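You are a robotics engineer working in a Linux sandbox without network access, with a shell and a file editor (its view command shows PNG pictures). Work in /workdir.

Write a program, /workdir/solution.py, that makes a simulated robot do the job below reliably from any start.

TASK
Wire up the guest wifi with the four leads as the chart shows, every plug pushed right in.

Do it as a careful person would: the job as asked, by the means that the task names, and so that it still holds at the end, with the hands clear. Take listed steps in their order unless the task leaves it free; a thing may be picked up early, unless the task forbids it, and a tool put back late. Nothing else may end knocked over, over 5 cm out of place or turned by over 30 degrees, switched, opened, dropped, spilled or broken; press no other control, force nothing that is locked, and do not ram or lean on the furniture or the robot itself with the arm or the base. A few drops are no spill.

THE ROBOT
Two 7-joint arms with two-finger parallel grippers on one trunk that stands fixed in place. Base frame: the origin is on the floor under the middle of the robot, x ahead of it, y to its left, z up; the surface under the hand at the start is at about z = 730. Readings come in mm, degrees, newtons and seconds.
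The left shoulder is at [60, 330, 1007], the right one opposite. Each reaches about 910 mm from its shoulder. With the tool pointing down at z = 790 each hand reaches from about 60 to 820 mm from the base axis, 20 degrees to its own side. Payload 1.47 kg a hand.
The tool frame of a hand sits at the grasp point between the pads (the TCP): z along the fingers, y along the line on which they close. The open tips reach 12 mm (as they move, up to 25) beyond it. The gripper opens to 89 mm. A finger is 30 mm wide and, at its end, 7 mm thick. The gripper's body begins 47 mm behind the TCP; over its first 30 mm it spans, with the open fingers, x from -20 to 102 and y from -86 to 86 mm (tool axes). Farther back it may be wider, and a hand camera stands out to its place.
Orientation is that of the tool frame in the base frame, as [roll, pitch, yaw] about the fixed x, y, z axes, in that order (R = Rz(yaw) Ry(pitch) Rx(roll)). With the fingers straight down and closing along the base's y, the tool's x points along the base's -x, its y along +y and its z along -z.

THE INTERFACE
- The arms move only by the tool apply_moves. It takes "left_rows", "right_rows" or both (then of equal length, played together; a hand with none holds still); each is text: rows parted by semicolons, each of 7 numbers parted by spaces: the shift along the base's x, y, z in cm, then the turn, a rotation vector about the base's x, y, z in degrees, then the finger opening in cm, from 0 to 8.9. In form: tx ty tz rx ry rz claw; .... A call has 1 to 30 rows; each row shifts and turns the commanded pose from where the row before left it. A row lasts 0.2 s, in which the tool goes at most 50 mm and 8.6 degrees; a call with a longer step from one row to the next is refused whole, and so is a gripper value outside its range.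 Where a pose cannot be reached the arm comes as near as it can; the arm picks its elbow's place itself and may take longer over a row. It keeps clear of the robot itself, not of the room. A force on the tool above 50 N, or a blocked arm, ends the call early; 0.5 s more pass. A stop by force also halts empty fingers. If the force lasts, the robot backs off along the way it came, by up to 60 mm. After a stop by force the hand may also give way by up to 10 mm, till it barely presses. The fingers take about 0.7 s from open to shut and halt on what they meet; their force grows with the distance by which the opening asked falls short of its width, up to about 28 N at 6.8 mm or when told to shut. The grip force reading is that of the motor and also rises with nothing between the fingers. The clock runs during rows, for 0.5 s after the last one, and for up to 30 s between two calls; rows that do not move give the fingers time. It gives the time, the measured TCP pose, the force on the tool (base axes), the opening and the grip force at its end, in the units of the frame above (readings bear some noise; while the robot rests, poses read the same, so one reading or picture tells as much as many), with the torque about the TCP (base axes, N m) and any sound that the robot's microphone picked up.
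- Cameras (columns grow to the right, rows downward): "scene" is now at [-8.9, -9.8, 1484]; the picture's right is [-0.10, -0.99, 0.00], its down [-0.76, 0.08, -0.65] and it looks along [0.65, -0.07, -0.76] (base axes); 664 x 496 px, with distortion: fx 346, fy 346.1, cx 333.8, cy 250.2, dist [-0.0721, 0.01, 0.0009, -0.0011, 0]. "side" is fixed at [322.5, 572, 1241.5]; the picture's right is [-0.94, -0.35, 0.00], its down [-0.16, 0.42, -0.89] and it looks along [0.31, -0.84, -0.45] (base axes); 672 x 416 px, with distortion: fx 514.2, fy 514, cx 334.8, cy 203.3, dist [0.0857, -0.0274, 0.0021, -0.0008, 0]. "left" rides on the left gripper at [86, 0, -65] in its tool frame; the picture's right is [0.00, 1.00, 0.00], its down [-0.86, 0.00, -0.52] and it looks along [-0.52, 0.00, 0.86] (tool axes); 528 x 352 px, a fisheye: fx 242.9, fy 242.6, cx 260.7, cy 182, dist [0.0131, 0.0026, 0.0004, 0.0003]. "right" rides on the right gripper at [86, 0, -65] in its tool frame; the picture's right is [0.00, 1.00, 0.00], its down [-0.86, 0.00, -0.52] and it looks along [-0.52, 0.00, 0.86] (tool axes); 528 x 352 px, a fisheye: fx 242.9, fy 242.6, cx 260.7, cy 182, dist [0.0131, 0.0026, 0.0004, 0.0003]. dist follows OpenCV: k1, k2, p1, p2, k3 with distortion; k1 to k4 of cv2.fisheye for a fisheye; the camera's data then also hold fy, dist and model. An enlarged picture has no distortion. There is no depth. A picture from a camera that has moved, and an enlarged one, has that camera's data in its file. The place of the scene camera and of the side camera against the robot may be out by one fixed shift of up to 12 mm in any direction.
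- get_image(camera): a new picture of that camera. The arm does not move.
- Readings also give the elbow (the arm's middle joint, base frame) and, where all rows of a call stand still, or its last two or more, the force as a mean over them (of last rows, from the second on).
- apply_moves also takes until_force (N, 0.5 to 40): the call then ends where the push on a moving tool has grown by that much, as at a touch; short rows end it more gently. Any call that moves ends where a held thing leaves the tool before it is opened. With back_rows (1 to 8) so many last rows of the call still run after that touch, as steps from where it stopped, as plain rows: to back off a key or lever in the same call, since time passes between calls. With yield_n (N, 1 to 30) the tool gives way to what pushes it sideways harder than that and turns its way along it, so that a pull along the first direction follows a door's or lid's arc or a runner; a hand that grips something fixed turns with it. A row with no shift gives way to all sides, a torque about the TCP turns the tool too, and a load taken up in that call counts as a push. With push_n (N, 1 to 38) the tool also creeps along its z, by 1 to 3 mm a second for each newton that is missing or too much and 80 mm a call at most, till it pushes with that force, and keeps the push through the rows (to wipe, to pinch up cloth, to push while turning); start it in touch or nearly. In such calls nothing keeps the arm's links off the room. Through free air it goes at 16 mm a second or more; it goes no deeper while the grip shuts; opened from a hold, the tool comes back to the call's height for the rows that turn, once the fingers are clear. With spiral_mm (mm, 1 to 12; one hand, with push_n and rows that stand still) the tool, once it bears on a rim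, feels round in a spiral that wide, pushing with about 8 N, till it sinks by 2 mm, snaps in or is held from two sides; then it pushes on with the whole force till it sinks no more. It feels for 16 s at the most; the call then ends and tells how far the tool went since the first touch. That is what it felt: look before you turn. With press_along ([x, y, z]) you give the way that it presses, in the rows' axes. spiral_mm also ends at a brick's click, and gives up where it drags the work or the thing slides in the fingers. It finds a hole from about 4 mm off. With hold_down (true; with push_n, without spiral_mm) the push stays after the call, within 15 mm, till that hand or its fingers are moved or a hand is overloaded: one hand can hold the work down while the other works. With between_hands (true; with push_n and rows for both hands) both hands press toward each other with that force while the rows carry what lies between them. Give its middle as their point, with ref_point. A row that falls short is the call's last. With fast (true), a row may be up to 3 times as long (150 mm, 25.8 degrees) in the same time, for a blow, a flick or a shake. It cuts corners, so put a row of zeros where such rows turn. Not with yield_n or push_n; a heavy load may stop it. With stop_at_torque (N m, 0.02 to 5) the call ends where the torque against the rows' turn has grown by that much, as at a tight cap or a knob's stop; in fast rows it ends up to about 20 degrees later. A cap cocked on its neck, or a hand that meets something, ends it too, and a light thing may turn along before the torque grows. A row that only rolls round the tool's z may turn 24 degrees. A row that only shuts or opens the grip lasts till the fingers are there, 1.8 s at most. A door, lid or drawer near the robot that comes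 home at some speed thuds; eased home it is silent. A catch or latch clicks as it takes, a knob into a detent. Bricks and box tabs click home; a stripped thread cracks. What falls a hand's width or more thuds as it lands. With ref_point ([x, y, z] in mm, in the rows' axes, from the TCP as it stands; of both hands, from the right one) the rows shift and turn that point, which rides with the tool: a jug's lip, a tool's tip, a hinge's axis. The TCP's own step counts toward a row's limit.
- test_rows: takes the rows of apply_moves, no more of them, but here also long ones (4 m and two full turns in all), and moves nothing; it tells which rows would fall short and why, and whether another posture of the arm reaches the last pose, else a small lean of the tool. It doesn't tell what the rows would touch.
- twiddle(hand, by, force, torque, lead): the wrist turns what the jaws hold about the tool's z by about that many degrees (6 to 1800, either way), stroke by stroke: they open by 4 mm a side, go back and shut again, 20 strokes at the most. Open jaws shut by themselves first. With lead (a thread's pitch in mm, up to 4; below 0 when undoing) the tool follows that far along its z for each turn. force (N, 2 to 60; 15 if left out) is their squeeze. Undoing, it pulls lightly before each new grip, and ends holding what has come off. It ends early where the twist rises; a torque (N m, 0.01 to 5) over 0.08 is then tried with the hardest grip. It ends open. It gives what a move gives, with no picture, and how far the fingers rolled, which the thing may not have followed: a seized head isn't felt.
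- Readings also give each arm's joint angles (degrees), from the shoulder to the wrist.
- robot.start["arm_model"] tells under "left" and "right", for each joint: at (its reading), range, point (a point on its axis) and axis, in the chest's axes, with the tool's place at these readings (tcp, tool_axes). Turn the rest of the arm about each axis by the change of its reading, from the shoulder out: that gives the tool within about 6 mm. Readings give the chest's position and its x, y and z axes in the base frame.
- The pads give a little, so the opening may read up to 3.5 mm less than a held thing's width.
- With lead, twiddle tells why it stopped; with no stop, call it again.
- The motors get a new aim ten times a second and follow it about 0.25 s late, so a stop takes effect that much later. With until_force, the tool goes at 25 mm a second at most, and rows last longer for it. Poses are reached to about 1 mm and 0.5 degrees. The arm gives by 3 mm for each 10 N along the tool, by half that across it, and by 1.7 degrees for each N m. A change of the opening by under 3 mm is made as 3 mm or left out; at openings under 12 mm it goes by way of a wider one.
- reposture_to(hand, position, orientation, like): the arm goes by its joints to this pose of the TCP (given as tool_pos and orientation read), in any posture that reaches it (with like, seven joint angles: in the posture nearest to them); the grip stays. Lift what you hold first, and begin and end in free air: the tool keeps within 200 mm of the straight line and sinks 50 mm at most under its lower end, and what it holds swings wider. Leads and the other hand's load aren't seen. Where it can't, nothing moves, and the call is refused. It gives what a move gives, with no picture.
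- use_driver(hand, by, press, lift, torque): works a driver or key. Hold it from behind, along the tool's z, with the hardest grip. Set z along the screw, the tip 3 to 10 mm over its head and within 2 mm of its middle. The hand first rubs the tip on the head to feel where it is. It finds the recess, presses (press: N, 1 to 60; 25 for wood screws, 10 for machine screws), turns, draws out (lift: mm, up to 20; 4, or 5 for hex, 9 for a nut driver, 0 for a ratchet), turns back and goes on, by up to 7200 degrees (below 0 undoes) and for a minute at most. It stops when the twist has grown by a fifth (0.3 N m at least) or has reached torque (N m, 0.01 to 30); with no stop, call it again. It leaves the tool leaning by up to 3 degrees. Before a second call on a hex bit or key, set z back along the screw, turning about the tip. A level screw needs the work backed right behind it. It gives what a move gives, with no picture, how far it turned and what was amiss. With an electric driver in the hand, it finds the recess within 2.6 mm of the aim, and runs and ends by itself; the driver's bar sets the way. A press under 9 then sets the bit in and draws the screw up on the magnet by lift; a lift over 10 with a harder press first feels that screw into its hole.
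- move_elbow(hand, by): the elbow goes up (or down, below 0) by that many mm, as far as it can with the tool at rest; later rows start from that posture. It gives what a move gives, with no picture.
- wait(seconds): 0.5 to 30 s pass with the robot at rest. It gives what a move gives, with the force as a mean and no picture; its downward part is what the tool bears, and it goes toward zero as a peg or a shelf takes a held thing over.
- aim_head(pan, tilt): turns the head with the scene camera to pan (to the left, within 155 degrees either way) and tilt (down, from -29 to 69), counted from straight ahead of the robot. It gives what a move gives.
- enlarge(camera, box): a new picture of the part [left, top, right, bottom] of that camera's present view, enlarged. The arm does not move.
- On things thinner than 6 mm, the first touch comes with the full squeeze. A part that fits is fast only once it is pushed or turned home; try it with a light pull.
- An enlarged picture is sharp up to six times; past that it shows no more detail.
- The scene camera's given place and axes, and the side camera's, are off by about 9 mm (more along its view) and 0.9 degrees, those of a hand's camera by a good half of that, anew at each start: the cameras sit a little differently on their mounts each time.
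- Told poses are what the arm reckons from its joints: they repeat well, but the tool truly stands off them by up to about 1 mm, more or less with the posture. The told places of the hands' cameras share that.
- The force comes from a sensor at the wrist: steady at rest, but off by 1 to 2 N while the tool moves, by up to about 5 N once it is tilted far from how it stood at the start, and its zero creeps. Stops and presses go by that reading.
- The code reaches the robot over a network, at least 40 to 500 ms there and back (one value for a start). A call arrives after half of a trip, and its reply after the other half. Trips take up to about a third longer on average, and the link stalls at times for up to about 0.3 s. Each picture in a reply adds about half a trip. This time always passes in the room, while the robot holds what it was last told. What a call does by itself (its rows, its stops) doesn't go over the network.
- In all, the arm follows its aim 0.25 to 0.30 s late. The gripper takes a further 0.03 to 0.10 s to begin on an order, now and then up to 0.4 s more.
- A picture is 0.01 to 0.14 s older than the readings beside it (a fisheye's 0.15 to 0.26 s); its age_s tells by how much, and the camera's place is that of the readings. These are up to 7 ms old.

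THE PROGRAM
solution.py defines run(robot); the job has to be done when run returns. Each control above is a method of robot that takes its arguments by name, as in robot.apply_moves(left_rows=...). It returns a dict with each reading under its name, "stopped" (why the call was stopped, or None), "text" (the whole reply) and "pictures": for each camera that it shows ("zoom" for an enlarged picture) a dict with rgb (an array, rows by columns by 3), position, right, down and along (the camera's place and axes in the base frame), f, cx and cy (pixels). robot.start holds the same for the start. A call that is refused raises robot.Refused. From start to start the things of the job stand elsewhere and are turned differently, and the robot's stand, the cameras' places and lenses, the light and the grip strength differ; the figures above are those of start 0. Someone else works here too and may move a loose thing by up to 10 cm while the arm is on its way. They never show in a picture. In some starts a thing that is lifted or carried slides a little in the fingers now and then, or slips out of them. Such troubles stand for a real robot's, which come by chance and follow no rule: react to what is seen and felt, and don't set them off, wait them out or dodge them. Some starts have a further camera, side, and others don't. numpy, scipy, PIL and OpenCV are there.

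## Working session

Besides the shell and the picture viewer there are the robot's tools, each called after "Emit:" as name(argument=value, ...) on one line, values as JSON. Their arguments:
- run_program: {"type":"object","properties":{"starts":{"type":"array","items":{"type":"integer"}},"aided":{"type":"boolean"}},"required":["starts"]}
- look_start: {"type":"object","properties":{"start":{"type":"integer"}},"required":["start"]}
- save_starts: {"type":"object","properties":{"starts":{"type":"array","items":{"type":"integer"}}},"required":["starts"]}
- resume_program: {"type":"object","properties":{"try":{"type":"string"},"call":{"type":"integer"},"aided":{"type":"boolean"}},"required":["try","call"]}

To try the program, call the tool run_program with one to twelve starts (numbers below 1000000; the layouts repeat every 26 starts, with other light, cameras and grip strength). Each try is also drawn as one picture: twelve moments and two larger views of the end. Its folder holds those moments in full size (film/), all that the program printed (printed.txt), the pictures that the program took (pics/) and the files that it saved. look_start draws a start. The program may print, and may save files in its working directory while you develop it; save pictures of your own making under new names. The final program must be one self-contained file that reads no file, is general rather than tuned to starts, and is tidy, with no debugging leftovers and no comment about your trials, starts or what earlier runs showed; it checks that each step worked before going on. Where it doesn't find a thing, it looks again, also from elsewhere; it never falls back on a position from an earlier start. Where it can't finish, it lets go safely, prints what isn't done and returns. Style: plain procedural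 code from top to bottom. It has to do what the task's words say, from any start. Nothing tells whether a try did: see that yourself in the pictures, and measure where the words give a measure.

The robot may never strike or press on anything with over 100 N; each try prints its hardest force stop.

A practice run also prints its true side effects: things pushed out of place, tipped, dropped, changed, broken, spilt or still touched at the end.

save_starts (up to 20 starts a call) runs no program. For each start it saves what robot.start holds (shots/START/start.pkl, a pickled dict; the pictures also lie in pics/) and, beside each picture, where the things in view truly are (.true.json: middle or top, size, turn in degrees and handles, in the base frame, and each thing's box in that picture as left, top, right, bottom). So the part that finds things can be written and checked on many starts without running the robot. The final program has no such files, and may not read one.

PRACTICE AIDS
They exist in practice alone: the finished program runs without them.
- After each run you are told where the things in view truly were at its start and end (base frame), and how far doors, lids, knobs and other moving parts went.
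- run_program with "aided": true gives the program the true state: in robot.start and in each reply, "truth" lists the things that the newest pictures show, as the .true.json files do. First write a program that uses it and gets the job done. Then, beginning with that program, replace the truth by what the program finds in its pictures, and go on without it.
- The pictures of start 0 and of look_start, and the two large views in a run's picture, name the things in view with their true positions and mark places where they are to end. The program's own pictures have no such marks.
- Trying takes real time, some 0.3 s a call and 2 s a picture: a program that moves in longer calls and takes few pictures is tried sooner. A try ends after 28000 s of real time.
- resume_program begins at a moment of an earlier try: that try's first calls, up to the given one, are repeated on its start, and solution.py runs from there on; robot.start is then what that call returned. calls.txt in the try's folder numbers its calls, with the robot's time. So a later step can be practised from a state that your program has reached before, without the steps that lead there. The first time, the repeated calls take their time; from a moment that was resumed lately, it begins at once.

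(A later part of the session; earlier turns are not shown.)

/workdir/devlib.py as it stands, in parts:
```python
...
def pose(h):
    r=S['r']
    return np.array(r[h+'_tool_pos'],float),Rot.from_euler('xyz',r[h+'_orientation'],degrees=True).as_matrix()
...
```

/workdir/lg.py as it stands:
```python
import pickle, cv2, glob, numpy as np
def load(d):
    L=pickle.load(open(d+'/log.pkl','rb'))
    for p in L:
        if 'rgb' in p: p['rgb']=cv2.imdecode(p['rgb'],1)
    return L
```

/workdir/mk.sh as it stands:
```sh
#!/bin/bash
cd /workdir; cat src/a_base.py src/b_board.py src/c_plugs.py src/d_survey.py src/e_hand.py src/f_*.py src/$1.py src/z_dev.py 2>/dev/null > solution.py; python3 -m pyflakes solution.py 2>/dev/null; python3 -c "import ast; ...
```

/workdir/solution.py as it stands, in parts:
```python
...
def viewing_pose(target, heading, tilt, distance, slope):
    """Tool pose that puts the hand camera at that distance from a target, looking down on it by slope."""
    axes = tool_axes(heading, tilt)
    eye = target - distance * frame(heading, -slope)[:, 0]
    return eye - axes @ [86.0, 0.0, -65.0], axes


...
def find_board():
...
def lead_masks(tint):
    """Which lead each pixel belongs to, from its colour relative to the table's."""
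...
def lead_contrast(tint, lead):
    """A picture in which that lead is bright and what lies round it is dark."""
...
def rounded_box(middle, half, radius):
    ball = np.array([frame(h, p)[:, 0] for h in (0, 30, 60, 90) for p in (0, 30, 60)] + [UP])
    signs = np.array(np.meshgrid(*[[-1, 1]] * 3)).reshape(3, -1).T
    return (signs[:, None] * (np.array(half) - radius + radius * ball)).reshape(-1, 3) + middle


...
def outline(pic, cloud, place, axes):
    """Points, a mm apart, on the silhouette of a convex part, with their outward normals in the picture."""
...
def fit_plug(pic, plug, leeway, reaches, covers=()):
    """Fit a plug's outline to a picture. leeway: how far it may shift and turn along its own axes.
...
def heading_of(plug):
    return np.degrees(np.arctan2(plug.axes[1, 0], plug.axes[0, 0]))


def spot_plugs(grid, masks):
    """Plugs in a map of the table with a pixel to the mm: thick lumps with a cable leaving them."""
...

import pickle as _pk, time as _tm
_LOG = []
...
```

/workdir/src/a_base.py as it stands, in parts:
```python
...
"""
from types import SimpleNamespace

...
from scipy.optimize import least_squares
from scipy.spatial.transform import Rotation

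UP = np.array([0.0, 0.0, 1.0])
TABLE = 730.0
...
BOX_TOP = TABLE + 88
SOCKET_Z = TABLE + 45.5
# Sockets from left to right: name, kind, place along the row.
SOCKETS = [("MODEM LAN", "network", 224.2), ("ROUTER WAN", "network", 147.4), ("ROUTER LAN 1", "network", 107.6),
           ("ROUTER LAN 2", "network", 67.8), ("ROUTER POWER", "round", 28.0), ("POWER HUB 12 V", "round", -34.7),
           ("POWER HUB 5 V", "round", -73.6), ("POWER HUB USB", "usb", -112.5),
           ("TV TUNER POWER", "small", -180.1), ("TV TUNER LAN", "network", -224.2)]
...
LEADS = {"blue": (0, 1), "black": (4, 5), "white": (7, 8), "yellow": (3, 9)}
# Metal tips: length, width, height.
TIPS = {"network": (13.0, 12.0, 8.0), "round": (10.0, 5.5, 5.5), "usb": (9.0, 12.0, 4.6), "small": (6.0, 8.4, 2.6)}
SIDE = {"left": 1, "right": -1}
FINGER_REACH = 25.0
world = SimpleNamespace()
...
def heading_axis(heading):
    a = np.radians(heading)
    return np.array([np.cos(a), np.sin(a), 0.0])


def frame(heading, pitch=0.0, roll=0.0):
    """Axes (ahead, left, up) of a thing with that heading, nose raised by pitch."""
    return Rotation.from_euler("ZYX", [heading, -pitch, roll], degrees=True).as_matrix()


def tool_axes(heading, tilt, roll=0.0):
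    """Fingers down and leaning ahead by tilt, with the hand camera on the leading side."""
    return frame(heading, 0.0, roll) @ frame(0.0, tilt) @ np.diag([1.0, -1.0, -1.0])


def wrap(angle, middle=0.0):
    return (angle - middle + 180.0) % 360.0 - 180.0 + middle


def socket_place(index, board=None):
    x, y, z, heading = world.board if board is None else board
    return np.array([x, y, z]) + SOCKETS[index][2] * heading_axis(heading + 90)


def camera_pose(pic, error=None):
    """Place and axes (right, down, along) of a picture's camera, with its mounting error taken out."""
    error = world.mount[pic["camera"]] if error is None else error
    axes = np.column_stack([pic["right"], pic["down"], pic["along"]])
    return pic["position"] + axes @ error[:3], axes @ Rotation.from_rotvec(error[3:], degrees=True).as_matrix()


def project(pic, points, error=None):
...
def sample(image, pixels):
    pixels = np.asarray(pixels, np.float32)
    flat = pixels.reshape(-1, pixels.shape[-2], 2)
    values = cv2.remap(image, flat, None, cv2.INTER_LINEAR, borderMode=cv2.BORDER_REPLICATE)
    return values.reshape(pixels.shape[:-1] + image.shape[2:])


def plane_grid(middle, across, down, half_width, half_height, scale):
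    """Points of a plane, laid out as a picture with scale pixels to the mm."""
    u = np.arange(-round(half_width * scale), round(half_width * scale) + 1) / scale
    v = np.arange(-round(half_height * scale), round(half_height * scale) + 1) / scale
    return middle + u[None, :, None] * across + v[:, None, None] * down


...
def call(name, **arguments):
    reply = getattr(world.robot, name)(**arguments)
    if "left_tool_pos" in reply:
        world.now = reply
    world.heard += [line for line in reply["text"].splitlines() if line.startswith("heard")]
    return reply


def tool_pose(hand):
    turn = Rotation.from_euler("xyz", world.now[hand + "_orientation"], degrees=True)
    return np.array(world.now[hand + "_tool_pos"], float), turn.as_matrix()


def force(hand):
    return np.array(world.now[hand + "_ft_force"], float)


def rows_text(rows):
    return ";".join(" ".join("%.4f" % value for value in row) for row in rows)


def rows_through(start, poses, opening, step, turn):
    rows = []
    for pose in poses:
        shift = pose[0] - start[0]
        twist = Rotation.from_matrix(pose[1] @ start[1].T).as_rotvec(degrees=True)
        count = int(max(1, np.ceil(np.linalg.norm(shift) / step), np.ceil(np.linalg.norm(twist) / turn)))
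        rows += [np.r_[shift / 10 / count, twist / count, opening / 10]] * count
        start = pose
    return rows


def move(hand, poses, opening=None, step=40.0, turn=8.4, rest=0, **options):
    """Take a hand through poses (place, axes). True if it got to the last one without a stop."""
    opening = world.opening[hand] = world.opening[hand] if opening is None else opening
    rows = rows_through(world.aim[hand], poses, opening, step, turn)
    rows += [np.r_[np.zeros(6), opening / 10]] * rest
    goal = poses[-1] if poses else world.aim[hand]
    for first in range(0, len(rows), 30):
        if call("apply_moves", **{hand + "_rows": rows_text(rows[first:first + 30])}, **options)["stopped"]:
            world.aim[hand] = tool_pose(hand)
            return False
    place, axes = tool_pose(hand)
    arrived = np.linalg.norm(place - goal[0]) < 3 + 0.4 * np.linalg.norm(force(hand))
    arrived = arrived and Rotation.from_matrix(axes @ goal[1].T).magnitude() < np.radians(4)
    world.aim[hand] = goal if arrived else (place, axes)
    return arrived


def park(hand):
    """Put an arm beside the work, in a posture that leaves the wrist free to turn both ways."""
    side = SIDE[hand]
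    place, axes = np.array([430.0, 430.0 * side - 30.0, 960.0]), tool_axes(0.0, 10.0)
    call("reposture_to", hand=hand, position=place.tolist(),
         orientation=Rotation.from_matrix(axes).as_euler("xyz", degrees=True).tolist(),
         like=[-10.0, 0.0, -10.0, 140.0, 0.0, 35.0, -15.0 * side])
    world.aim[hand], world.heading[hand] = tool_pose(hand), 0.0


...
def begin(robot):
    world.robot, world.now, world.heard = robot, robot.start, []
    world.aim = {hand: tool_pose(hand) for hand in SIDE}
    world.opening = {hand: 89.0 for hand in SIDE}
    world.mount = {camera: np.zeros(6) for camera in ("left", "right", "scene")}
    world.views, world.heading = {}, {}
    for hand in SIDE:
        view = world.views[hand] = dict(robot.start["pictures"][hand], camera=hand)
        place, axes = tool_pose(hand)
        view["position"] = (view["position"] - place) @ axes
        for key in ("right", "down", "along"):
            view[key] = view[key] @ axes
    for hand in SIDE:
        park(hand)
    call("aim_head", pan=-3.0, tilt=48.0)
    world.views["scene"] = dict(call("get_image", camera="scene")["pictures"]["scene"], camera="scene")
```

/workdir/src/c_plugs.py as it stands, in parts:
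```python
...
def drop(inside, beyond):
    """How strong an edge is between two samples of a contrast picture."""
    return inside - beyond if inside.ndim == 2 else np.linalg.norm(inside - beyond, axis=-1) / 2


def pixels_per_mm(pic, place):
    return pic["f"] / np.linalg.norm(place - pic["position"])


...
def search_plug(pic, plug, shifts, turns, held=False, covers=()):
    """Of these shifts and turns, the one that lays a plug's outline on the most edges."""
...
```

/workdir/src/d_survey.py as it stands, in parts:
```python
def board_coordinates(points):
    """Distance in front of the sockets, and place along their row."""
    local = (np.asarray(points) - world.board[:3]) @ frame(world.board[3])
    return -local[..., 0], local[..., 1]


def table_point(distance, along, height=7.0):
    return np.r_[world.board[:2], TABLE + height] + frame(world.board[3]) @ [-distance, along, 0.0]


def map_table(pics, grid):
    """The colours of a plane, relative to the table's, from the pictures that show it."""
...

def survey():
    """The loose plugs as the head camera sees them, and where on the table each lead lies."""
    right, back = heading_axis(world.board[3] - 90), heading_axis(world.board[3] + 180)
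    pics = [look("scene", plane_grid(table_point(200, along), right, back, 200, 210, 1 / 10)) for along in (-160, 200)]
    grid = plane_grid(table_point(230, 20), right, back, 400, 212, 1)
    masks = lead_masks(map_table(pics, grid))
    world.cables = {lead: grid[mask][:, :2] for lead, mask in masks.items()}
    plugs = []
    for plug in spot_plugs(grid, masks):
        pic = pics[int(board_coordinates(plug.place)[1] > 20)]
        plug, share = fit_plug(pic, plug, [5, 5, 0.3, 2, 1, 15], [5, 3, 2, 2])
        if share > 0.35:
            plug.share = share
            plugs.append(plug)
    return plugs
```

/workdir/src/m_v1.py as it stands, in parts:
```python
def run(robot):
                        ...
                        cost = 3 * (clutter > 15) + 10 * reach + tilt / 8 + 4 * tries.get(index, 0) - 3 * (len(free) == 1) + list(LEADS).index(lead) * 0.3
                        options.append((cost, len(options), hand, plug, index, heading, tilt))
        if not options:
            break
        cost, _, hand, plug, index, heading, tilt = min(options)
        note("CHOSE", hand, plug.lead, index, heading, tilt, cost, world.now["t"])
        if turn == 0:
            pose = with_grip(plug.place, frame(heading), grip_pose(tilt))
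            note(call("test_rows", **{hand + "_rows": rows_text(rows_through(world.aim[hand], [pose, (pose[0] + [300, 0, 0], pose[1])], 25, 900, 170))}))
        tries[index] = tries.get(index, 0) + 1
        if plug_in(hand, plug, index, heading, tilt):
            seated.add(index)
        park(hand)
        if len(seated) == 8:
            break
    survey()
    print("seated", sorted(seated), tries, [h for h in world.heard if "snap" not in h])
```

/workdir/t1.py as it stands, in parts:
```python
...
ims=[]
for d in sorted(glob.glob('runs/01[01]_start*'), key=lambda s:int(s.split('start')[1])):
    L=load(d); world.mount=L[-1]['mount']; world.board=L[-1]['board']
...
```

View /workdir/v/a.png

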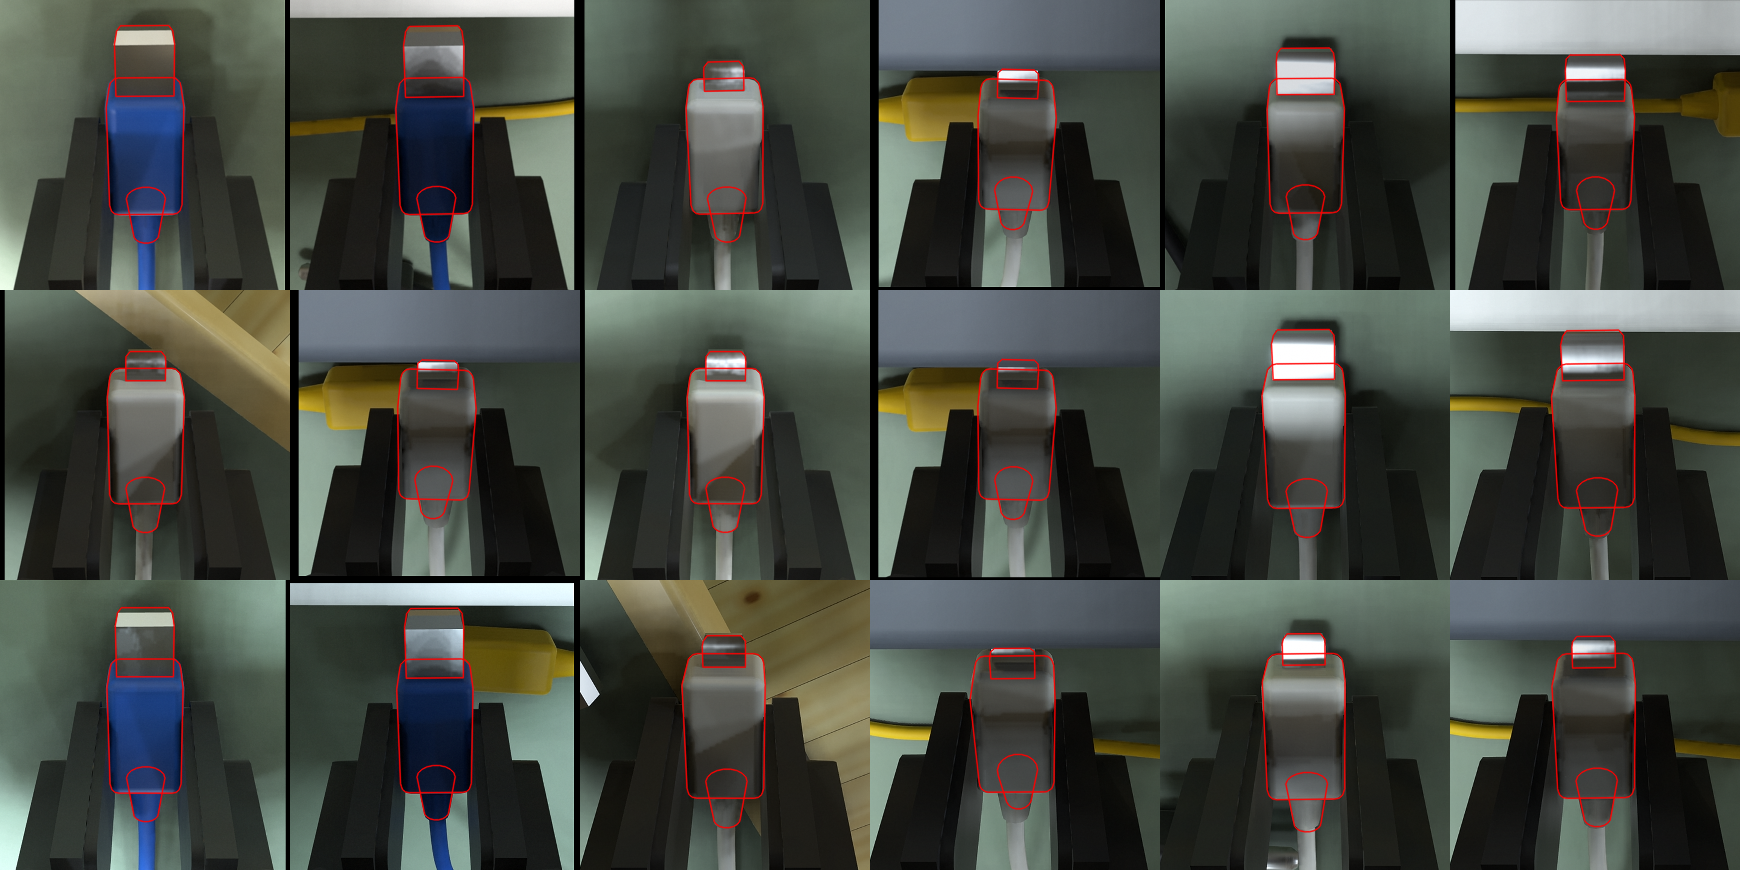

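```bash
cd /workdir && sed -i 's/^SOCKET_Z = TABLE + 45.5/SOCKET_Z = TABLE + 46/' src/a_base.py && python3 - <<'EOF'
s=open('src/a_base.py').read()
s=s.replace('''# Metal tips''','''CABLE = {"blue": 255.0, "black": 250.0, "white": 250.0, "yellow": 415.0}
# Metal tips''')
s=s.replace('''def rows_through(start, poses, opening, step, turn):''','''def rows_through(start, poses, opening, step, turn):''')
open('src/a_base.py','w').write(s)
s=open('src/d_survey.py').read()
a=s.index('def survey')
s=s[:a]+'''def lying_on(masks):
    """Pairs of leads of which the first lies across the second, and so cuts it in two."""
    pairs = set()
    for lower, mask in masks.items():
        count, labels, sizes, _ = cv2.connectedComponentsWithStats(mask.astype(np.uint8))
        disc = cv2.getStructuringElement(cv2.MORPH_ELLIPSE, (15, 15))
        pieces = [cv2.dilate((labels == label).astype(np.uint8), disc) for label in range(1, count) if sizes[label, 4] > 60]
        pairs |= {(upper, lower) for upper in masks if upper != lower and (masks[upper] & (sum(pieces) > 1)).sum() > 12}
    return pairs


def survey():
    """The loose plugs as the head camera sees them, and where on the table each lead lies."""
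    right, back = heading_axis(world.board[3] - 90), heading_axis(world.board[3] + 180)
    pics = [look("scene", plane_grid(table_point(200, along), right, back, 200, 210, 1 / 10)) for along in (-160, 200)]
    grid = plane_grid(table_point(230, 20), right, back, 400, 212, 1)
    masks = lead_masks(map_table(pics, grid))
    world.cables = {lead: grid[mask][:, :2] for lead, mask in masks.items()}
    world.crossings = lying_on(masks)
    plugs = []
    for plug in spot_plugs(grid, masks):
        pic = pics[int(board_coordinates(plug.place)[1] > 20)]
        plug, plug.share = fit_plug(pic, plug, [5, 5, 0.3, 2, 1, 15], [5, 3, 2, 2])
        if plug.share > 0.35:
            plugs.append(plug)
    return plugs
'''
open('src/d_survey.py','w').write(s)
EOF
cat > src/e_hand.py <<'EOF'

# ---------------------------------------------------------------- handling plugs

PLUG_OPENING = 25.0
# The hand round a plug: half width across the jaws, half width along them, height over the finger tips.
HAND_SHAPE = [(19.5, 15, 0), (19.5, 15, 14), (26, 15, 16), (26, 15, 40), (36, 15, 48), (45, 15, 55), (55, 15, 63),
              (64, 15, 70), (64, 20, 78), (52, 25, 90), (52, 25, 130)]


def grip_pose(tilt, roll=0.0, backward=0.0, gap=7.0):
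    """The tool's pose in the frame of a lying plug, the fingers on the table and gap behind the plug's front."""
    axes = frame(backward) @ tool_axes(0.0, tilt, roll)
    lowest = 15 * abs(axes[2, 0]) + (PLUG_OPENING / 2 + 7) * abs(axes[2, 1])
    tip = np.array([14 - gap - 15 * abs(axes[0, 0]), 0.0, lowest - 7])
    tip[1] = -tip[2] * axes[2, 1] / axes[1, 1]
    return tip - FINGER_REACH * axes[:, 2], axes


def with_grip(place, axes, grip):
    return place + axes @ grip[0], axes @ grip[1]


def held_pose(hand, grip):
    place, axes = tool_pose(hand)
    axes = axes @ grip[1].T
    return place - axes @ grip[0], axes


def clear_of_boxes(pose):
    corners = [[a * deep, b * wide, FINGER_REACH - high] for wide, deep, high in HAND_SHAPE for a in (-1, 1) for b in (-1, 1)]
    points = pose[0] + np.array(corners + [[102, -25, -47], [102, 25, -47]]) @ pose[1].T
    distance, along = board_coordinates(points)
    hit = ((distance < 4) & (points[:, 2] < BOX_TOP + 3)) | ((distance < 15) & (points[:, 2] < TABLE + 15))
    return not (hit & (np.abs(along) < 285)).any()


def stretch(hand, pose):
    """Distance from the shoulder to the wrist, as a share of the arm's length."""
    wrist = pose[0] - 247 * pose[1][:, 2] - [60.0, 330.0 * SIDE[hand], 1007.0]
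    return np.hypot(np.hypot(*wrist[:2]) - 76, wrist[2]) / 649


def wrist_turn(hand, place, heading):
    return abs(heading - np.degrees(np.arctan2(place[1] - 330.0 * SIDE[hand], place[0] - 60.0)))


def swing_path(start, goal, turn, step):
    """Poses from start to goal, which turn about the vertical by turn on the way."""
    rest = Rotation.from_matrix(frame(-turn) @ goal[1] @ start[1].T).as_rotvec()
    return [(start[0] + part * (goal[0] - start[0]),
             frame(part * turn) @ Rotation.from_rotvec(part * rest).as_matrix() @ start[1])
            for part in np.linspace(0, 1, int(abs(turn) / step) + 2)[1:]]


def carry_path(place, heading, goal, goal_heading, height, step):
    """Plug poses on a level way to a goal: the cable's end goes straight, and the hand keeps off the boxes."""
    tails = [spot - 24 * heading_axis(angle) for spot, angle in ((place, heading), (goal, goal_heading))]
    corners = np.array([[27, 8, 0], [27, -8, 0], [-23, 22, 0], [-23, -22, 0], [8, 22, 0], [8, -22, 0]])
    poses = []
    for part in np.linspace(0, 1, int(max(abs(goal_heading - heading), np.linalg.norm(goal - place) / 3) / step) + 2):
        axes = frame(heading + part * (goal_heading - heading))
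        middle = np.r_[(tails[0] + part * (tails[1] - tails[0]) + 24 * axes[:, 0])[:2], height]
        nearest = board_coordinates(middle + corners @ axes.T)[0].min()
        poses.append((middle - max(0.0, 14 - nearest) * heading_axis(world.board[3]), axes))
    return poses


def plug_pose(index, depth):
    """Pose of a plug whose tip is that deep in a socket."""
    axes = frame(world.board[3])
    return socket_place(index) + (depth - 14 - TIPS[SOCKETS[index][1]][0]) * axes[:, 0], axes


def settle(hand, pose):
    """Nudge the tool until it reads the pose."""
    for _ in range(2):
        off = pose[0] - tool_pose(hand)[0]
        if np.linalg.norm(off) < 0.55:
            break
        move(hand, [(world.aim[hand][0] + 0.7 * off, pose[1])], rest=1)


def shift(hand, by, **options):
    return move(hand, [(world.aim[hand][0] + by, world.aim[hand][1])], **options)


def holding(hand):
    return 12.5 < world.now[hand + "_opening"] < 21


def let_go(hand):
    """Open the fingers and draw them out upward, the way they came."""
    move(hand, [], PLUG_OPENING, rest=3)
    shift(hand, -30 * world.aim[hand][1][:, 2], step=5, until_force=8)
    shift(hand, max(0.0, 890 - world.aim[hand][0][2]) * UP)


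def tip_kind(pic, plug):
    """Which of its lead's kinds of tip a plug shows."""
    contrast, scale, scores = lead_contrast(pic, None, 1.0), pixels_per_mm(pic, plug.place), {}
    for index in LEADS[plug.lead]:
        trial = SimpleNamespace(**dict(vars(plug), kind=SOCKETS[index][1]))
        points, normals = outline(pic, trial, True, ())
        on_tip = points[:, 0] > 15
        pixels, across = project(pic, plug.place + points[on_tip] @ plug.axes.T)[None], 0.7 * scale * normals[on_tip]
        scores[trial.kind] = np.tanh(drop(sample(contrast, pixels - across), sample(contrast, pixels + across)) / 0.2).mean()
    note("kind", scores)
    return max(scores, key=scores.get)


def inspect(plan):
    """Look straight down on the plan's plug with the hand camera. Gives the plug as seen, or None."""
    hand, plug = plan.hand, plan.plug
    view = viewing_pose(plug.place, plan.heading + plan.backward, 22, 220, 90)
    if not move(hand, swing_path(world.aim[hand], view, plan.heading + plan.backward, 8), PLUG_OPENING, rest=2):
        return None
    grid = plane_grid(plug.place, plug.axes[:, 1], plug.axes[:, 0], 55, 55, 1)
    world.note = dict(plug=vars(plug))
    pic = look(hand, grid[::110, ::110])
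    map_table([pic], grid)
    shifts = plane_grid(np.zeros(3), heading_axis(0), heading_axis(90), 14, 14, 1).reshape(-1, 3)
    near = search_plug(pic, plug, shifts, np.arange(-12, 13, 4)[:, None] * UP)
    found, share = fit_plug(pic, near, [5, 5, 0.3, 2, 1, 15], [3, 2, 1.5, 1])
    found.kind = tip_kind(pic, found)
    note("inspect", plug.lead, found.kind, (found.place - plug.place) @ plug.axes, heading_of(found), share)
    return found if share > 0.5 else None


def pick(plan, plug):
    """Close the fingers on a lying plug. Gives the tool's pose in the plug's frame, or None."""
    hand, place, axes = plan.hand, np.r_[plug.place[:2], TABLE + 7], frame(plan.heading)
    low, tool = with_grip(place, axes, plan.grip)
    down = tool[:, 2] * [0, 0, 1] + tool[:, 2] @ axes[:, 1] * axes[:, 1]
    down /= -down[2]
    if not (move(hand, [(low - 90 * down, tool)]) and move(hand, [(low - 20 * down, tool)], step=5, until_force=6)):
        note("blocked", world.now["stopped"], tool_pose(hand)[0] - low)
        return None
    settle(hand, (low - 20 * down, tool))
    if shift(hand, 12 * down, step=2.5, until_force=4):
        shift(hand, 12 * down, step=0.9, until_force=3)
    height = tool_pose(hand)[0][2] - low[2]
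    note("touch", tool_pose(hand)[0] - low, force(hand))
    if height > 6.5:
        return None
    for raised in sorted({max(height, 0.0) + 0.8, max(height + 0.8, 5.0)}):
        move(hand, [(np.r_[world.aim[hand][0][:2], low[2] + raised], tool)], PLUG_OPENING, rest=2)
        move(hand, [], 0.0, rest=3)
        note("closed", world.now[hand + "_opening"], world.now[hand + "_gripper_force"], tool_pose(hand)[0] - low, force(hand))
        if world.now[hand + "_opening"] < (16.6 if plan.roll == 0 else 20.0):
            break
        move(hand, [], PLUG_OPENING, rest=3)
        move(hand, [], rest=1)
    else:
        move(hand, [], 0.0, rest=3)
    if not holding(hand):
        return None
    offset = (tool_pose(hand)[0] - place) @ axes
    return (offset if plan.roll else offset * [1, 0, 1]), plan.grip[1]


def see_in_hand(hand, plug, grip):
    """How the held plug seems to stand off its place in the grip: shift, and pitch. None if it isn't seen."""
    place, axes = held_pose(hand, grip)
    world.note = dict(grip=grip, lead=plug.lead, kind=plug.kind)
    pic = look(hand, place + rounded_box(0, [34, 18, 10], 1) @ axes.T)
    expected = SimpleNamespace(lead=plug.lead, kind=plug.kind, place=place, axes=axes)
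    shifts = plane_grid(np.zeros(3), heading_axis(0), heading_axis(90), 9, 2, 2).reshape(-1, 3)
    near = search_plug(pic, expected, shifts, np.arange(-12, 13, 6)[:, None] * heading_axis(90), held=True)
    found, share = fit_plug(pic, near, [2, 1, 2, 1, 5, 1], [1.5, 1, 0.7, 0.7], held=True)
    sight = (place - camera_pose(pic)[0]) @ axes
    off, sight = (found.place - place) @ axes, sight / np.linalg.norm(sight)
    seen = np.array([off @ np.cross(sight, [0, 1, 0]), off @ sight, np.degrees(np.arcsin(found.axes[:, 0] @ axes[:, 2]))])
    note("inhand", seen, share)
    return seen if share > 0.4 else None


def press(hand, grip, index, offset, zero):
    """Push the held plug at a socket, offset from its middle, giving way to what presses it sideways.

    Gives "in" once it snaps in, "rim" if it bears on the rim, and "stuck" if it goes in only part way.
    """
    mouth, axes = plug_pose(index, 0)
    length, heard, first = TIPS[SOCKETS[index][1]][0], len(world.heard), None
    front = with_grip(mouth + axes @ [-4.0, *offset], axes, grip)
    move(hand, [front], step=4, rest=1)
    settle(hand, front)
    step, turn = np.array([3.5, 0.0, 0.0]), np.zeros(3)
    for _ in range(26):
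        aim, tool = world.aim[hand]
        pivot = held_pose(hand, grip)[0] + (14 + length) * axes[:, 0] - tool_pose(hand)[0]
        twist = Rotation.from_rotvec(turn).as_matrix()
        goal = aim + axes @ step + pivot - twist @ pivot, twist @ tool
        move(hand, [goal], rest=2)
        if world.now["stopped"] is None:
            world.aim[hand] = goal
        place, stance = held_pose(hand, grip)
        felt = (force(hand) - zero) @ axes
        depth, push = (place - mouth) @ axes[:, 0], -felt[0]
        note("push", (place + (14 + length) * (stance[:, 0] - axes[:, 0]) - mouth) @ axes, felt, (world.aim[hand][0] - tool_pose(hand)[0]) @ axes, Rotation.from_matrix(stance).as_rotvec(degrees=True), world.heard[heard:])
        if any("snap" in line for line in world.heard[heard:]):
            return "in"
        first = depth if first is None and push > 2 else first
        if push > 12 and depth < 2.5 and depth - first < 0.55:
            return "rim"
        if push > 36 or depth > length + 6 or world.now["stopped"] or not holding(hand):
            break
        ahead = 2.2 if np.hypot(*felt[1:]) < 3 + 0.15 * push else 0.6
        lift = 0.45 * ahead * (push > 2)
        step = np.array([ahead, 0.2 * felt[1], 0.3 * felt[2] + lift])
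        turn = Rotation.from_matrix(axes @ stance.T).as_rotvec() * (push > 2)
    return "stuck"


def relax(hand, grip):
    """Take the push off the held plug."""
    place = held_pose(hand, grip)[0]
    move(hand, [with_grip(place - 0.5 * heading_axis(world.board[3]), frame(world.board[3]), grip)], step=3, rest=1)


def push_in(hand, grip, index):
    """Feel for the socket round where it should be, and push the plug home. True once it has snapped in."""
    move(hand, [], rest=3)
    zero = force(hand)
    for offset in 2.2 * np.array([[0, 0], [0, 1], [0, -1], [1, 0], [-1, 0], [1, 1], [-1, 1], [1, -1], [-1, -1]]):
        result = press(hand, grip, index, offset, zero)
        note("PRESS", index, offset, result)
        relax(hand, grip)
        if result == "in":
            return True
        place, axes = plug_pose(index, -4)
        back = (place - held_pose(hand, grip)[0]) @ axes[:, 0] * axes[:, 0]
        shift(hand, back, step=2)
        if result == "stuck" or not holding(hand):
            break
    return False


def carry(plan, grip, goal, heading, height):
    """Take the held plug along a level way. False if it was lost or the cable held it back."""
    place, axes = held_pose(plan.hand, grip)
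    path = carry_path(place, plan.heading, goal, heading, height, 8)
    arrived = move(plan.hand, [with_grip(*pose, grip) for pose in path], step=25, until_force=6)
    plan.heading = heading if arrived else wrap(heading_of(SimpleNamespace(axes=held_pose(plan.hand, grip)[1])), (plan.heading + heading) / 2)
    note("carried", arrived, (world.now["stopped"] or "")[:70], force(plan.hand), world.now[plan.hand + "_opening"], world.now[plan.hand + "_joint angles"])
    return arrived and holding(plan.hand)


def set_down(hand, grip):
    """Lower the held plug until it touches."""
    drop_height = held_pose(hand, grip)[0][2] - TABLE - 7
    if shift(hand, -max(drop_height - 10, 0) * UP, step=5, until_force=5):
        shift(hand, -min(drop_height, 10) * UP, step=1.5, until_force=3)
    note("down", held_pose(hand, grip)[0] - [0, 0, TABLE + 7])


def put_aside(plan, grip, height):
    """Lay the held plug on a free spot, from where it can be taken well."""
    if holding(plan.hand):
        carry(plan, grip, *plan.spot, height)
    if holding(plan.hand):
        set_down(plan.hand, grip)


def work(plan):
    """Carry out a plan: take its plug and push it into its socket, or lay it aside."""
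    hand, plug = plan.hand, inspect(plan)
    if plug is None:
        return
    plan.heading = wrap(heading_of(plug), plan.heading)
    grip = pick(plan, plug)
    if grip is not None and (plan.aside or abs(world.now[hand + "_opening"] - 16) > 0.6):
        if abs(plan.roll) > 0:
            see_in_hand(hand, plug, grip)
        put_aside(plan, grip, plan.height)
    elif grip is not None:
        before = see_in_hand(hand, plug, grip)
        ready = carry(plan, grip, plug_pose(plan.index, -24)[0], world.board[3], SOCKET_Z + 24)
        ready = ready and move(hand, [with_grip(*plug_pose(plan.index, -24), grip)], step=5, until_force=6)
        if ready and holding(hand):
            after = see_in_hand(hand, plug, grip)
            if push_in(hand, grip, plan.index):
                world.seated.add(plan.index)
        if plan.index not in world.seated:
            put_aside(plan, grip, SOCKET_Z + 24)
    let_go(hand)
EOF
cat > src/f_plan.py <<'EOF'

# ---------------------------------------------------------------- choosing the next step

def loop_points(lead):
    """Where a lead runs once both its plugs are in, from its left socket to its right one."""
    left, right = (SOCKETS[index][2] for index in LEADS[lead])
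    angles = np.linspace(0, np.pi, 41)
    return np.array([table_point(25 + 125 * abs(np.sin(angle)) ** 0.8, (left + right + (left - right) * np.cos(angle)) / 2)[:2]
                     for angle in angles])


def distance_to(points, places):
    """How far each place is from the nearest of the points."""
    return cKDTree(points).query(np.asarray(places)[..., :2])[0] if len(points) else np.full(np.shape(places)[:-1], 999.0)


def assign(seen):
    """Give each loose plug its socket, and the anchor that its cable comes from."""
    loose = []
    for lead, sockets in LEADS.items():
        free = [index for index in sockets if index not in world.seated]
        own = sorted((plug for plug in seen if plug.lead == lead), key=lambda plug: -plug.share)[:len(free)]
        own.sort(key=lambda plug: -board_coordinates(plug.place)[1])
        if len(own) == 1 and len(free) == 2 and wrap(heading_of(own[0]) - world.board[3]) < 0:
            free.reverse()
        for plug, index in zip(own, free):
            other = sum(sockets) - index
            plug.index, plug.kind, plug.side = index, SOCKETS[index][1], 1 if index == sockets[0] else -1
            plug.partner = next((mate for mate in own if mate is not plug), None)
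            plug.anchor = (table_point(38, SOCKETS[other][2]) if other in world.seated else
                           plug.partner.place if plug.partner else plug.place - CABLE[lead] * plug.axes[:, 0])
            loose.append(plug)
    return loose


def others_of(lead):
    return np.concatenate([points for name, points in world.cables.items() if name != lead])


def finger_points(place, axes):
    """Spots of the table that the fingers come down on."""
    spots = np.array([[a, b, 0] for a in (-20, -11, -2, 6) for b in (-17, -11, 11, 17)])
    return np.asarray(place)[..., None, :] + spots @ np.swapaxes(axes, -1, -2)


def loops_over(lead, places, seated):
    """How much the other leads' loops, finished or still to come, are in the way at these places."""
    amount = np.zeros(np.shape(places)[:-1])
    for name, sockets in LEADS.items():
        if name != lead and (set(sockets) <= world.seated) == seated:
            amount += np.clip((42 - distance_to(loop_points(name), places)) / 15, 0, 1)
    return amount


def free_spot(plug):
    """The best place and heading near a plug to lay it down."""
    right, back = heading_axis(world.board[3] - 90), heading_axis(world.board[3] + 180)
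    places = plane_grid(table_point(212, 30), right, back, 276, 132, 1 / 12).reshape(-1, 3)
    chords = places - plug.anchor
    headings = wrap(np.degrees(np.arctan2(chords[:, 1], chords[:, 0])), world.board[3] + 90 * plug.side)
    headings = np.clip(headings, *(world.board[3] + 90 * plug.side + np.array([-35, 35])))
    axes = np.array([frame(heading) for heading in headings])
    room = distance_to(others_of(plug.lead), finger_points(places, axes)).min(1)
    span = np.linalg.norm(chords, axis=1) / CABLE[plug.lead]
    longest = 1.12 if plug.partner else 0.98
    cost = (np.linalg.norm(places - plug.place, axis=1) / 60 + 4 * np.clip((16 - room) / 10, 0, 1)
            + 6 * loops_over(plug.lead, places, True) + 3 * loops_over(plug.lead, places, False)
            + 60 * np.maximum(span - longest, 0) + 12 * np.maximum(longest - 0.25 - span, 0))
    return places[cost.argmin()], headings[cost.argmin()]


def insertion_cost(plug, loose):
    """How much trouble it makes for the other plugs if this one goes in now."""
    loop = loop_points(plug.lead)
    if plug.partner:
        loop = loop[:14] if plug.side > 0 else loop[-14:]
    cost = 5 * sum(np.clip((40 - distance_to(loop, other.place)) / 15, 0, 1) for other in loose if other.lead != plug.lead)
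    cost += sum(2 * ((other.lead, plug.lead) in world.crossings) for other in loose) / 2
    if plug.partner:
        anchor = table_point(38, SOCKETS[plug.index][2])
        chord = plug.partner.place - anchor
        span = np.clip(np.linalg.norm(chord), 0.9 * CABLE[plug.lead], CABLE[plug.lead])
        along = board_coordinates(anchor + span * chord / np.linalg.norm(chord))[1]
        cost += 1 + np.clip(max(-245 - along, along - 300) / 5, 0, 12)
        cost += 1.5 * (abs(SOCKETS[plug.index][2]) < abs(SOCKETS[plug.partner.index][2]))
    return cost + 0.25 * list(LEADS).index(plug.lead)


def plans_for(plug, loose):
    """All ways to put a plug in or to lay it aside, each with its cost."""
    heading = wrap(heading_of(plug), world.board[3] + 90 * plug.side)
    place, axes, spot = np.r_[plug.place[:2], TABLE + 7], frame(heading), free_spot(plug)
    crowded = np.clip((6 - distance_to(others_of(plug.lead), finger_points(place, axes))) / 4, 0, 1).mean()
    neighbours = [other.place[:2] + ahead * other.axes[:2, 0] for other in loose if other is not plug for ahead in (-10, 0, 10, 20)]
    base = 1.0 * (crowded > 0) + 3 * crowded + 8 * (distance_to(neighbours, finger_points(place, axes)).min() < 11)
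    base += 4 * loops_over(plug.lead, place, True)
    in_the_way = loops_over(plug.lead, place, False) - loops_over(plug.lead, spot[0], False) > 0.4
    way = np.linspace(place, spot[0], 12)
    height = SOCKET_Z + 24 if loops_over(plug.lead, way, True).max() > 0.3 else TABLE + 30
    ways = [(False, tilt, 0, 0) for tilt in (10, 18, 25)]
    ways += [(True, tilt, roll, backward) for tilt in (0, 15) for roll in (0, -12, 12, -20, 20, -27, 27) for backward in (0, -180 * plug.side)]
    for aside, tilt, roll, backward in ways:
        grip = grip_pose(tilt, roll, backward, 2.0 if aside else 7.0)
        goal = (spot[0], frame(spot[1])) if aside else plug_pose(plug.index, 14)
        poses = with_grip(place, axes, grip), with_grip(*goal, grip)
        if not clear_of_boxes(poses[0]):
            continue
        for hand in SIDE:
            reach = max(stretch(hand, pose) for pose in poses)
            turn = max(wrist_turn(hand, place, heading + backward), aside * wrist_turn(hand, spot[0], spot[1] + backward))
            if reach > 0.97 or turn > 170:
                continue
            cost = base + 8 * max(reach - 0.85, 0) + max(turn - 150, 0) / 20 + abs(roll) / 20 + abs(backward) / 180
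            cost += tilt / 12 + ((4.5 if in_the_way else 6.0) if aside else insertion_cost(plug, loose) - 0.8)
            cost += 3 * world.tries[plug.index, aside] + 0.7 * world.tries[plug.index, hand]
            yield SimpleNamespace(cost=cost, hand=hand, plug=plug, index=plug.index, heading=heading, aside=aside, tilt=tilt,
                                  roll=roll, backward=backward, grip=grip, spot=spot, height=height)


def reachable(plan):
    """Ask the robot whether the arm gets through a plan's poses."""
    hand, place, heading = plan.hand, plan.plug.place, plan.heading
    view = viewing_pose(place, heading + plan.backward, 22, 220, 90)
    goal = plan.spot if plan.aside else (plug_pose(plan.index, -24)[0], world.board[3])
    path = [(place, frame(heading))] + carry_path(place, heading, *goal, SOCKET_Z + 24, 30)
    path.append((goal[0], frame(goal[1])) if plan.aside else plug_pose(plan.index, 22))
    poses = swing_path(world.aim[hand], view, heading + plan.backward, 45) + [with_grip(*pose, plan.grip) for pose in path]
    rows = rows_through(world.aim[hand], poses, PLUG_OPENING, 1000, 90)
    text = call("test_rows", **{hand + "_rows": rows_text(rows)})["text"]
    if "fall short" in text: note("short", hand, plan.index, plan.heading, plan.tilt, len(rows), text[:150])
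    return "fall short" not in text


def choose(loose):
    plans = [plan for plug in loose for plan in plans_for(plug, loose)]
    direct = {plan.index for plan in plans if not plan.aside}
    for plan in plans:
        if plan.aside and plan.index not in direct:
            plan.cost += insertion_cost(plan.plug, loose) / 3 - 2.5
    plans.sort(key=lambda plan: plan.cost)
    best = {}
    for plan in plans: best.setdefault((plan.index, "aside" if plan.aside else "in"), round(float(plan.cost), 1))
    note("costs", " ".join("%d%s:%.1f" % (k[0], k[1][0], v) for k, v in best.items()), world.crossings)
    return next((plan for plan in plans[:25] if reachable(plan)), None)
EOF
cat > src/m_v2.py <<'EOF'


def run(robot):
    begin(robot)
    find_board()
    world.seated, world.tries = set(), Counter()
    for turn in range(18):
        loose = assign(survey())
        note("SURVEY", turn, [(p.index, np.round(board_coordinates(p.place)).astype(int).tolist(), round(heading_of(p))) for p in loose])
        plan = choose(loose)
        if plan is None:
            break
        note("CHOSE", plan.hand, plan.plug.lead, plan.index, "aside" if plan.aside else "in", plan.heading, plan.tilt, plan.roll, plan.backward, np.array(board_coordinates(plan.spot[0])), plan.spot[1])
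        world.tries.update([(plan.index, plan.aside), (plan.index, plan.hand)])
        work(plan)
        park(plan.hand)
    print("seated", sorted(world.seated), turn, [h for h in world.heard if "snap" not in h])
EOF
python3 - <<'EOF'
s=open('/workdir/src/a_base.py').read()
s=s.replace("from types import","from collections import Counter\nfrom types import").replace("from scipy.spatial.transform","from scipy.spatial import cKDTree\nfrom scipy.spatial.transform")
s=s.replace("world.aim[hand], world.heading[hand] = tool_pose(hand), 0.0","world.aim[hand] = tool_pose(hand)").replace("world.views, world.heading = {}, {}","world.views = {}")
open('/workdir/src/a_base.py','w').write(s)
s=open('/workdir/src/d_survey.py').read()
s=s.replace('''        plug, plug.share = fit_plug(pic, plug, [5, 5, 0.3, 2, 1, 15], [5, 3, 2, 2])
        if plug.share > 0.35:
''','''        plug, share = fit_plug(pic, plug, [5, 5, 0.3, 2, 1, 15], [5, 3, 2, 2])
        if share > 0.35:
            plug.share = share
''')
open('/workdir/src/d_survey.py','w').write(s)
EOF
./mk.sh m_v2; cat > t5.py <<'EOF'
from lg import *
import time,sys
src=open('solution.py').read(); exec(src[:src.index('import pickle as _pk')])
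def note(*a): print('   ',*a)
for d in sorted(glob.glob('runs/01[01]_start*'), key=lambda s:int(s.split('start')[1])):
    L=load(d); world.mount=L[-1]['mount']; world.board=L[-1]['board']; world.seated=set(); world.tries=Counter()
    pics=[L[-1],L[-2]]
    def look(c,p): return pics.pop(0)
    def reachable(p): return True
    t0=time.time(); loose=assign(survey()); plan=choose(loose)
    print(d,len(loose),plan.hand,plan.index,plan.aside,plan.tilt,plan.roll,np.round(board_coordinates(plan.plug.place)),np.round(board_coordinates(plan.spot[0])),round(time.time()-t0,1))
EOF
python3 t5.py
```

```text
    costs 5i:2.7 4i:3.0 5a:5.9 4a:6.0 7a:6.0 8a:6.8 1a:7.1 0a:7.1 0i:7.1 3a:8.6 1i:9.0 9a:15.2 7i:16.4 9i:18.0 {('white', 'yellow')}
runs/011_start0 8 right 5 False 10 0 [ 132. -201.] [ 176. -186.] 0.8
    costs 5i:1.5 4i:3.4 1i:3.7 4a:4.5 9a:5.2 8a:5.5 5a:6.0 1a:7.1 0a:7.1 0i:7.1 8i:7.6 7a:7.7 7i:8.0 3a:9.2 set()
runs/010_start1 8 right 5 False 10 0 [195. -65.] [176.   6.] 0.8
    costs 8i:2.7 4i:3.7 3a:4.5 8a:5.7 4a:6.0 5a:6.0 7a:6.1 1a:6.3 5i:6.5 9a:6.7 0a:7.2 0i:7.2 1i:7.2 7i:16.2 3i:20.7 set()
runs/011_start2 8 right 8 False 10 0 [ 105. -230.] [ 152. -210.] 0.9
    costs 5i:1.3 4i:2.8 5a:4.5 4a:6.0 9a:6.0 8a:6.2 1a:7.1 0a:7.2 7a:7.2 3a:8.0 8i:8.2 0i:9.2 1i:9.9 9i:11.8 7i:14.9 {('black', 'blue')}
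runs/011_start3 8 right 5 False 10 0 [ 148. -165.] [ 200. -150.] 0.8
    costs 0i:2.2 9i:3.2 5i:3.5 9a:4.5 8a:5.5 4a:6.0 5a:6.0 3a:6.0 4i:6.8 1a:7.1 0a:7.2 8i:7.6 7a:8.3 1i:12.7 7i:14.2 3i:15.6 {('white', 'black')}
runs/011_start4 8 left 0 False 10 0 [163. 290.] [212. 270.] 0.8
    costs 5i:2.5 5a:4.5 3a:4.5 1a:5.6 0i:5.6 9a:5.9 4i:5.9 4a:6.6 0a:7.1 8a:7.1 1i:8.8 8i:10.2 3i:17.6 {('black', 'yellow'), ('white', 'black')}
runs/011_start5 7 right 5 False 10 0 [ 144. -132.] [ 200. -102.] 0.8
    costs 5i:1.8 4i:2.9 8i:4.3 5a:4.5 3a:5.7 7a:5.7 4a:6.0 9a:6.6 9i:7.0 8a:7.1 0a:7.1 0i:8.7 7i:15.7 3i:16.3 set()
runs/011_start6 7 left 5 False 10 0 [ 160. -139.] [ 188. -126.] 0.8
    costs 8i:2.7 5i:3.3 4a:4.5 5a:6.0 9a:6.0 8a:6.2 1a:6.4 9i:6.7 0a:7.1 4i:7.3 7a:8.3 0i:8.7 3a:8.9 1i:10.7 7i:17.3 {('blue', 'black'), ('white', 'yellow')}
runs/011_start7 8 right 8 False 10 0 [  68. -186.] [ 176. -174.] 0.9
    costs 9i:1.8 0i:2.4 4a:4.5 9a:4.5 5i:5.5 8i:5.6 1a:5.6 3a:6.0 5a:6.2 7a:6.3 8a:7.0 0a:7.1 4i:7.8 1i:8.6 3i:19.7 7i:20.4 set()
runs/011_start8 8 right 9 False 10 0 [  80. -209.] [ 176. -210.] 0.9
    costs 5i:1.5 8i:1.5 9a:5.1 3a:5.7 7a:5.8 4a:6.0 5a:6.0 8a:6.0 1a:7.1 0a:7.2 0i:7.2 4i:8.3 1i:11.8 7i:16.2 3i:21.9 set()
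runs/011_start9 8 right 5 False 10 0 [ 206. -206.] [ 200. -186.] 0.9
    costs 5i:3.4 9i:3.8 1i:4.1 4a:4.5 9a:4.5 7i:5.0 4i:5.3 1a:5.7 5a:6.0 8i:6.2 7a:6.5 0a:7.1 8a:7.1 0i:8.1 3a:9.6 {('blue', 'black'), ('white', 'yellow')}
runs/011_start10 8 right 5 False 10 0 [227. -35.] [224. -18.] 0.8
    costs 4i:2.8 5i:3.5 4a:4.5 0i:5.4 8a:5.6 9a:6.4 5a:6.7 0a:7.1 1a:7.2 7a:7.2 8i:7.6 7i:9.2 1i:9.3 3a:9.6 set()
runs/011_start11 8 right 4 False 10 0 [121. 178.] [152. 126.] 0.8
    costs 8i:3.0 5i:4.0 4a:4.5 3a:4.5 9a:5.5 7a:6.8 8a:7.0 1a:7.1 0a:7.1 4i:8.2 5a:8.3 1i:8.8 0i:11.0 7i:17.0 3i:20.4 set()
runs/011_start12 8 right 8 False 10 0 [ 101. -245.] [ 140. -222.] 0.9
```

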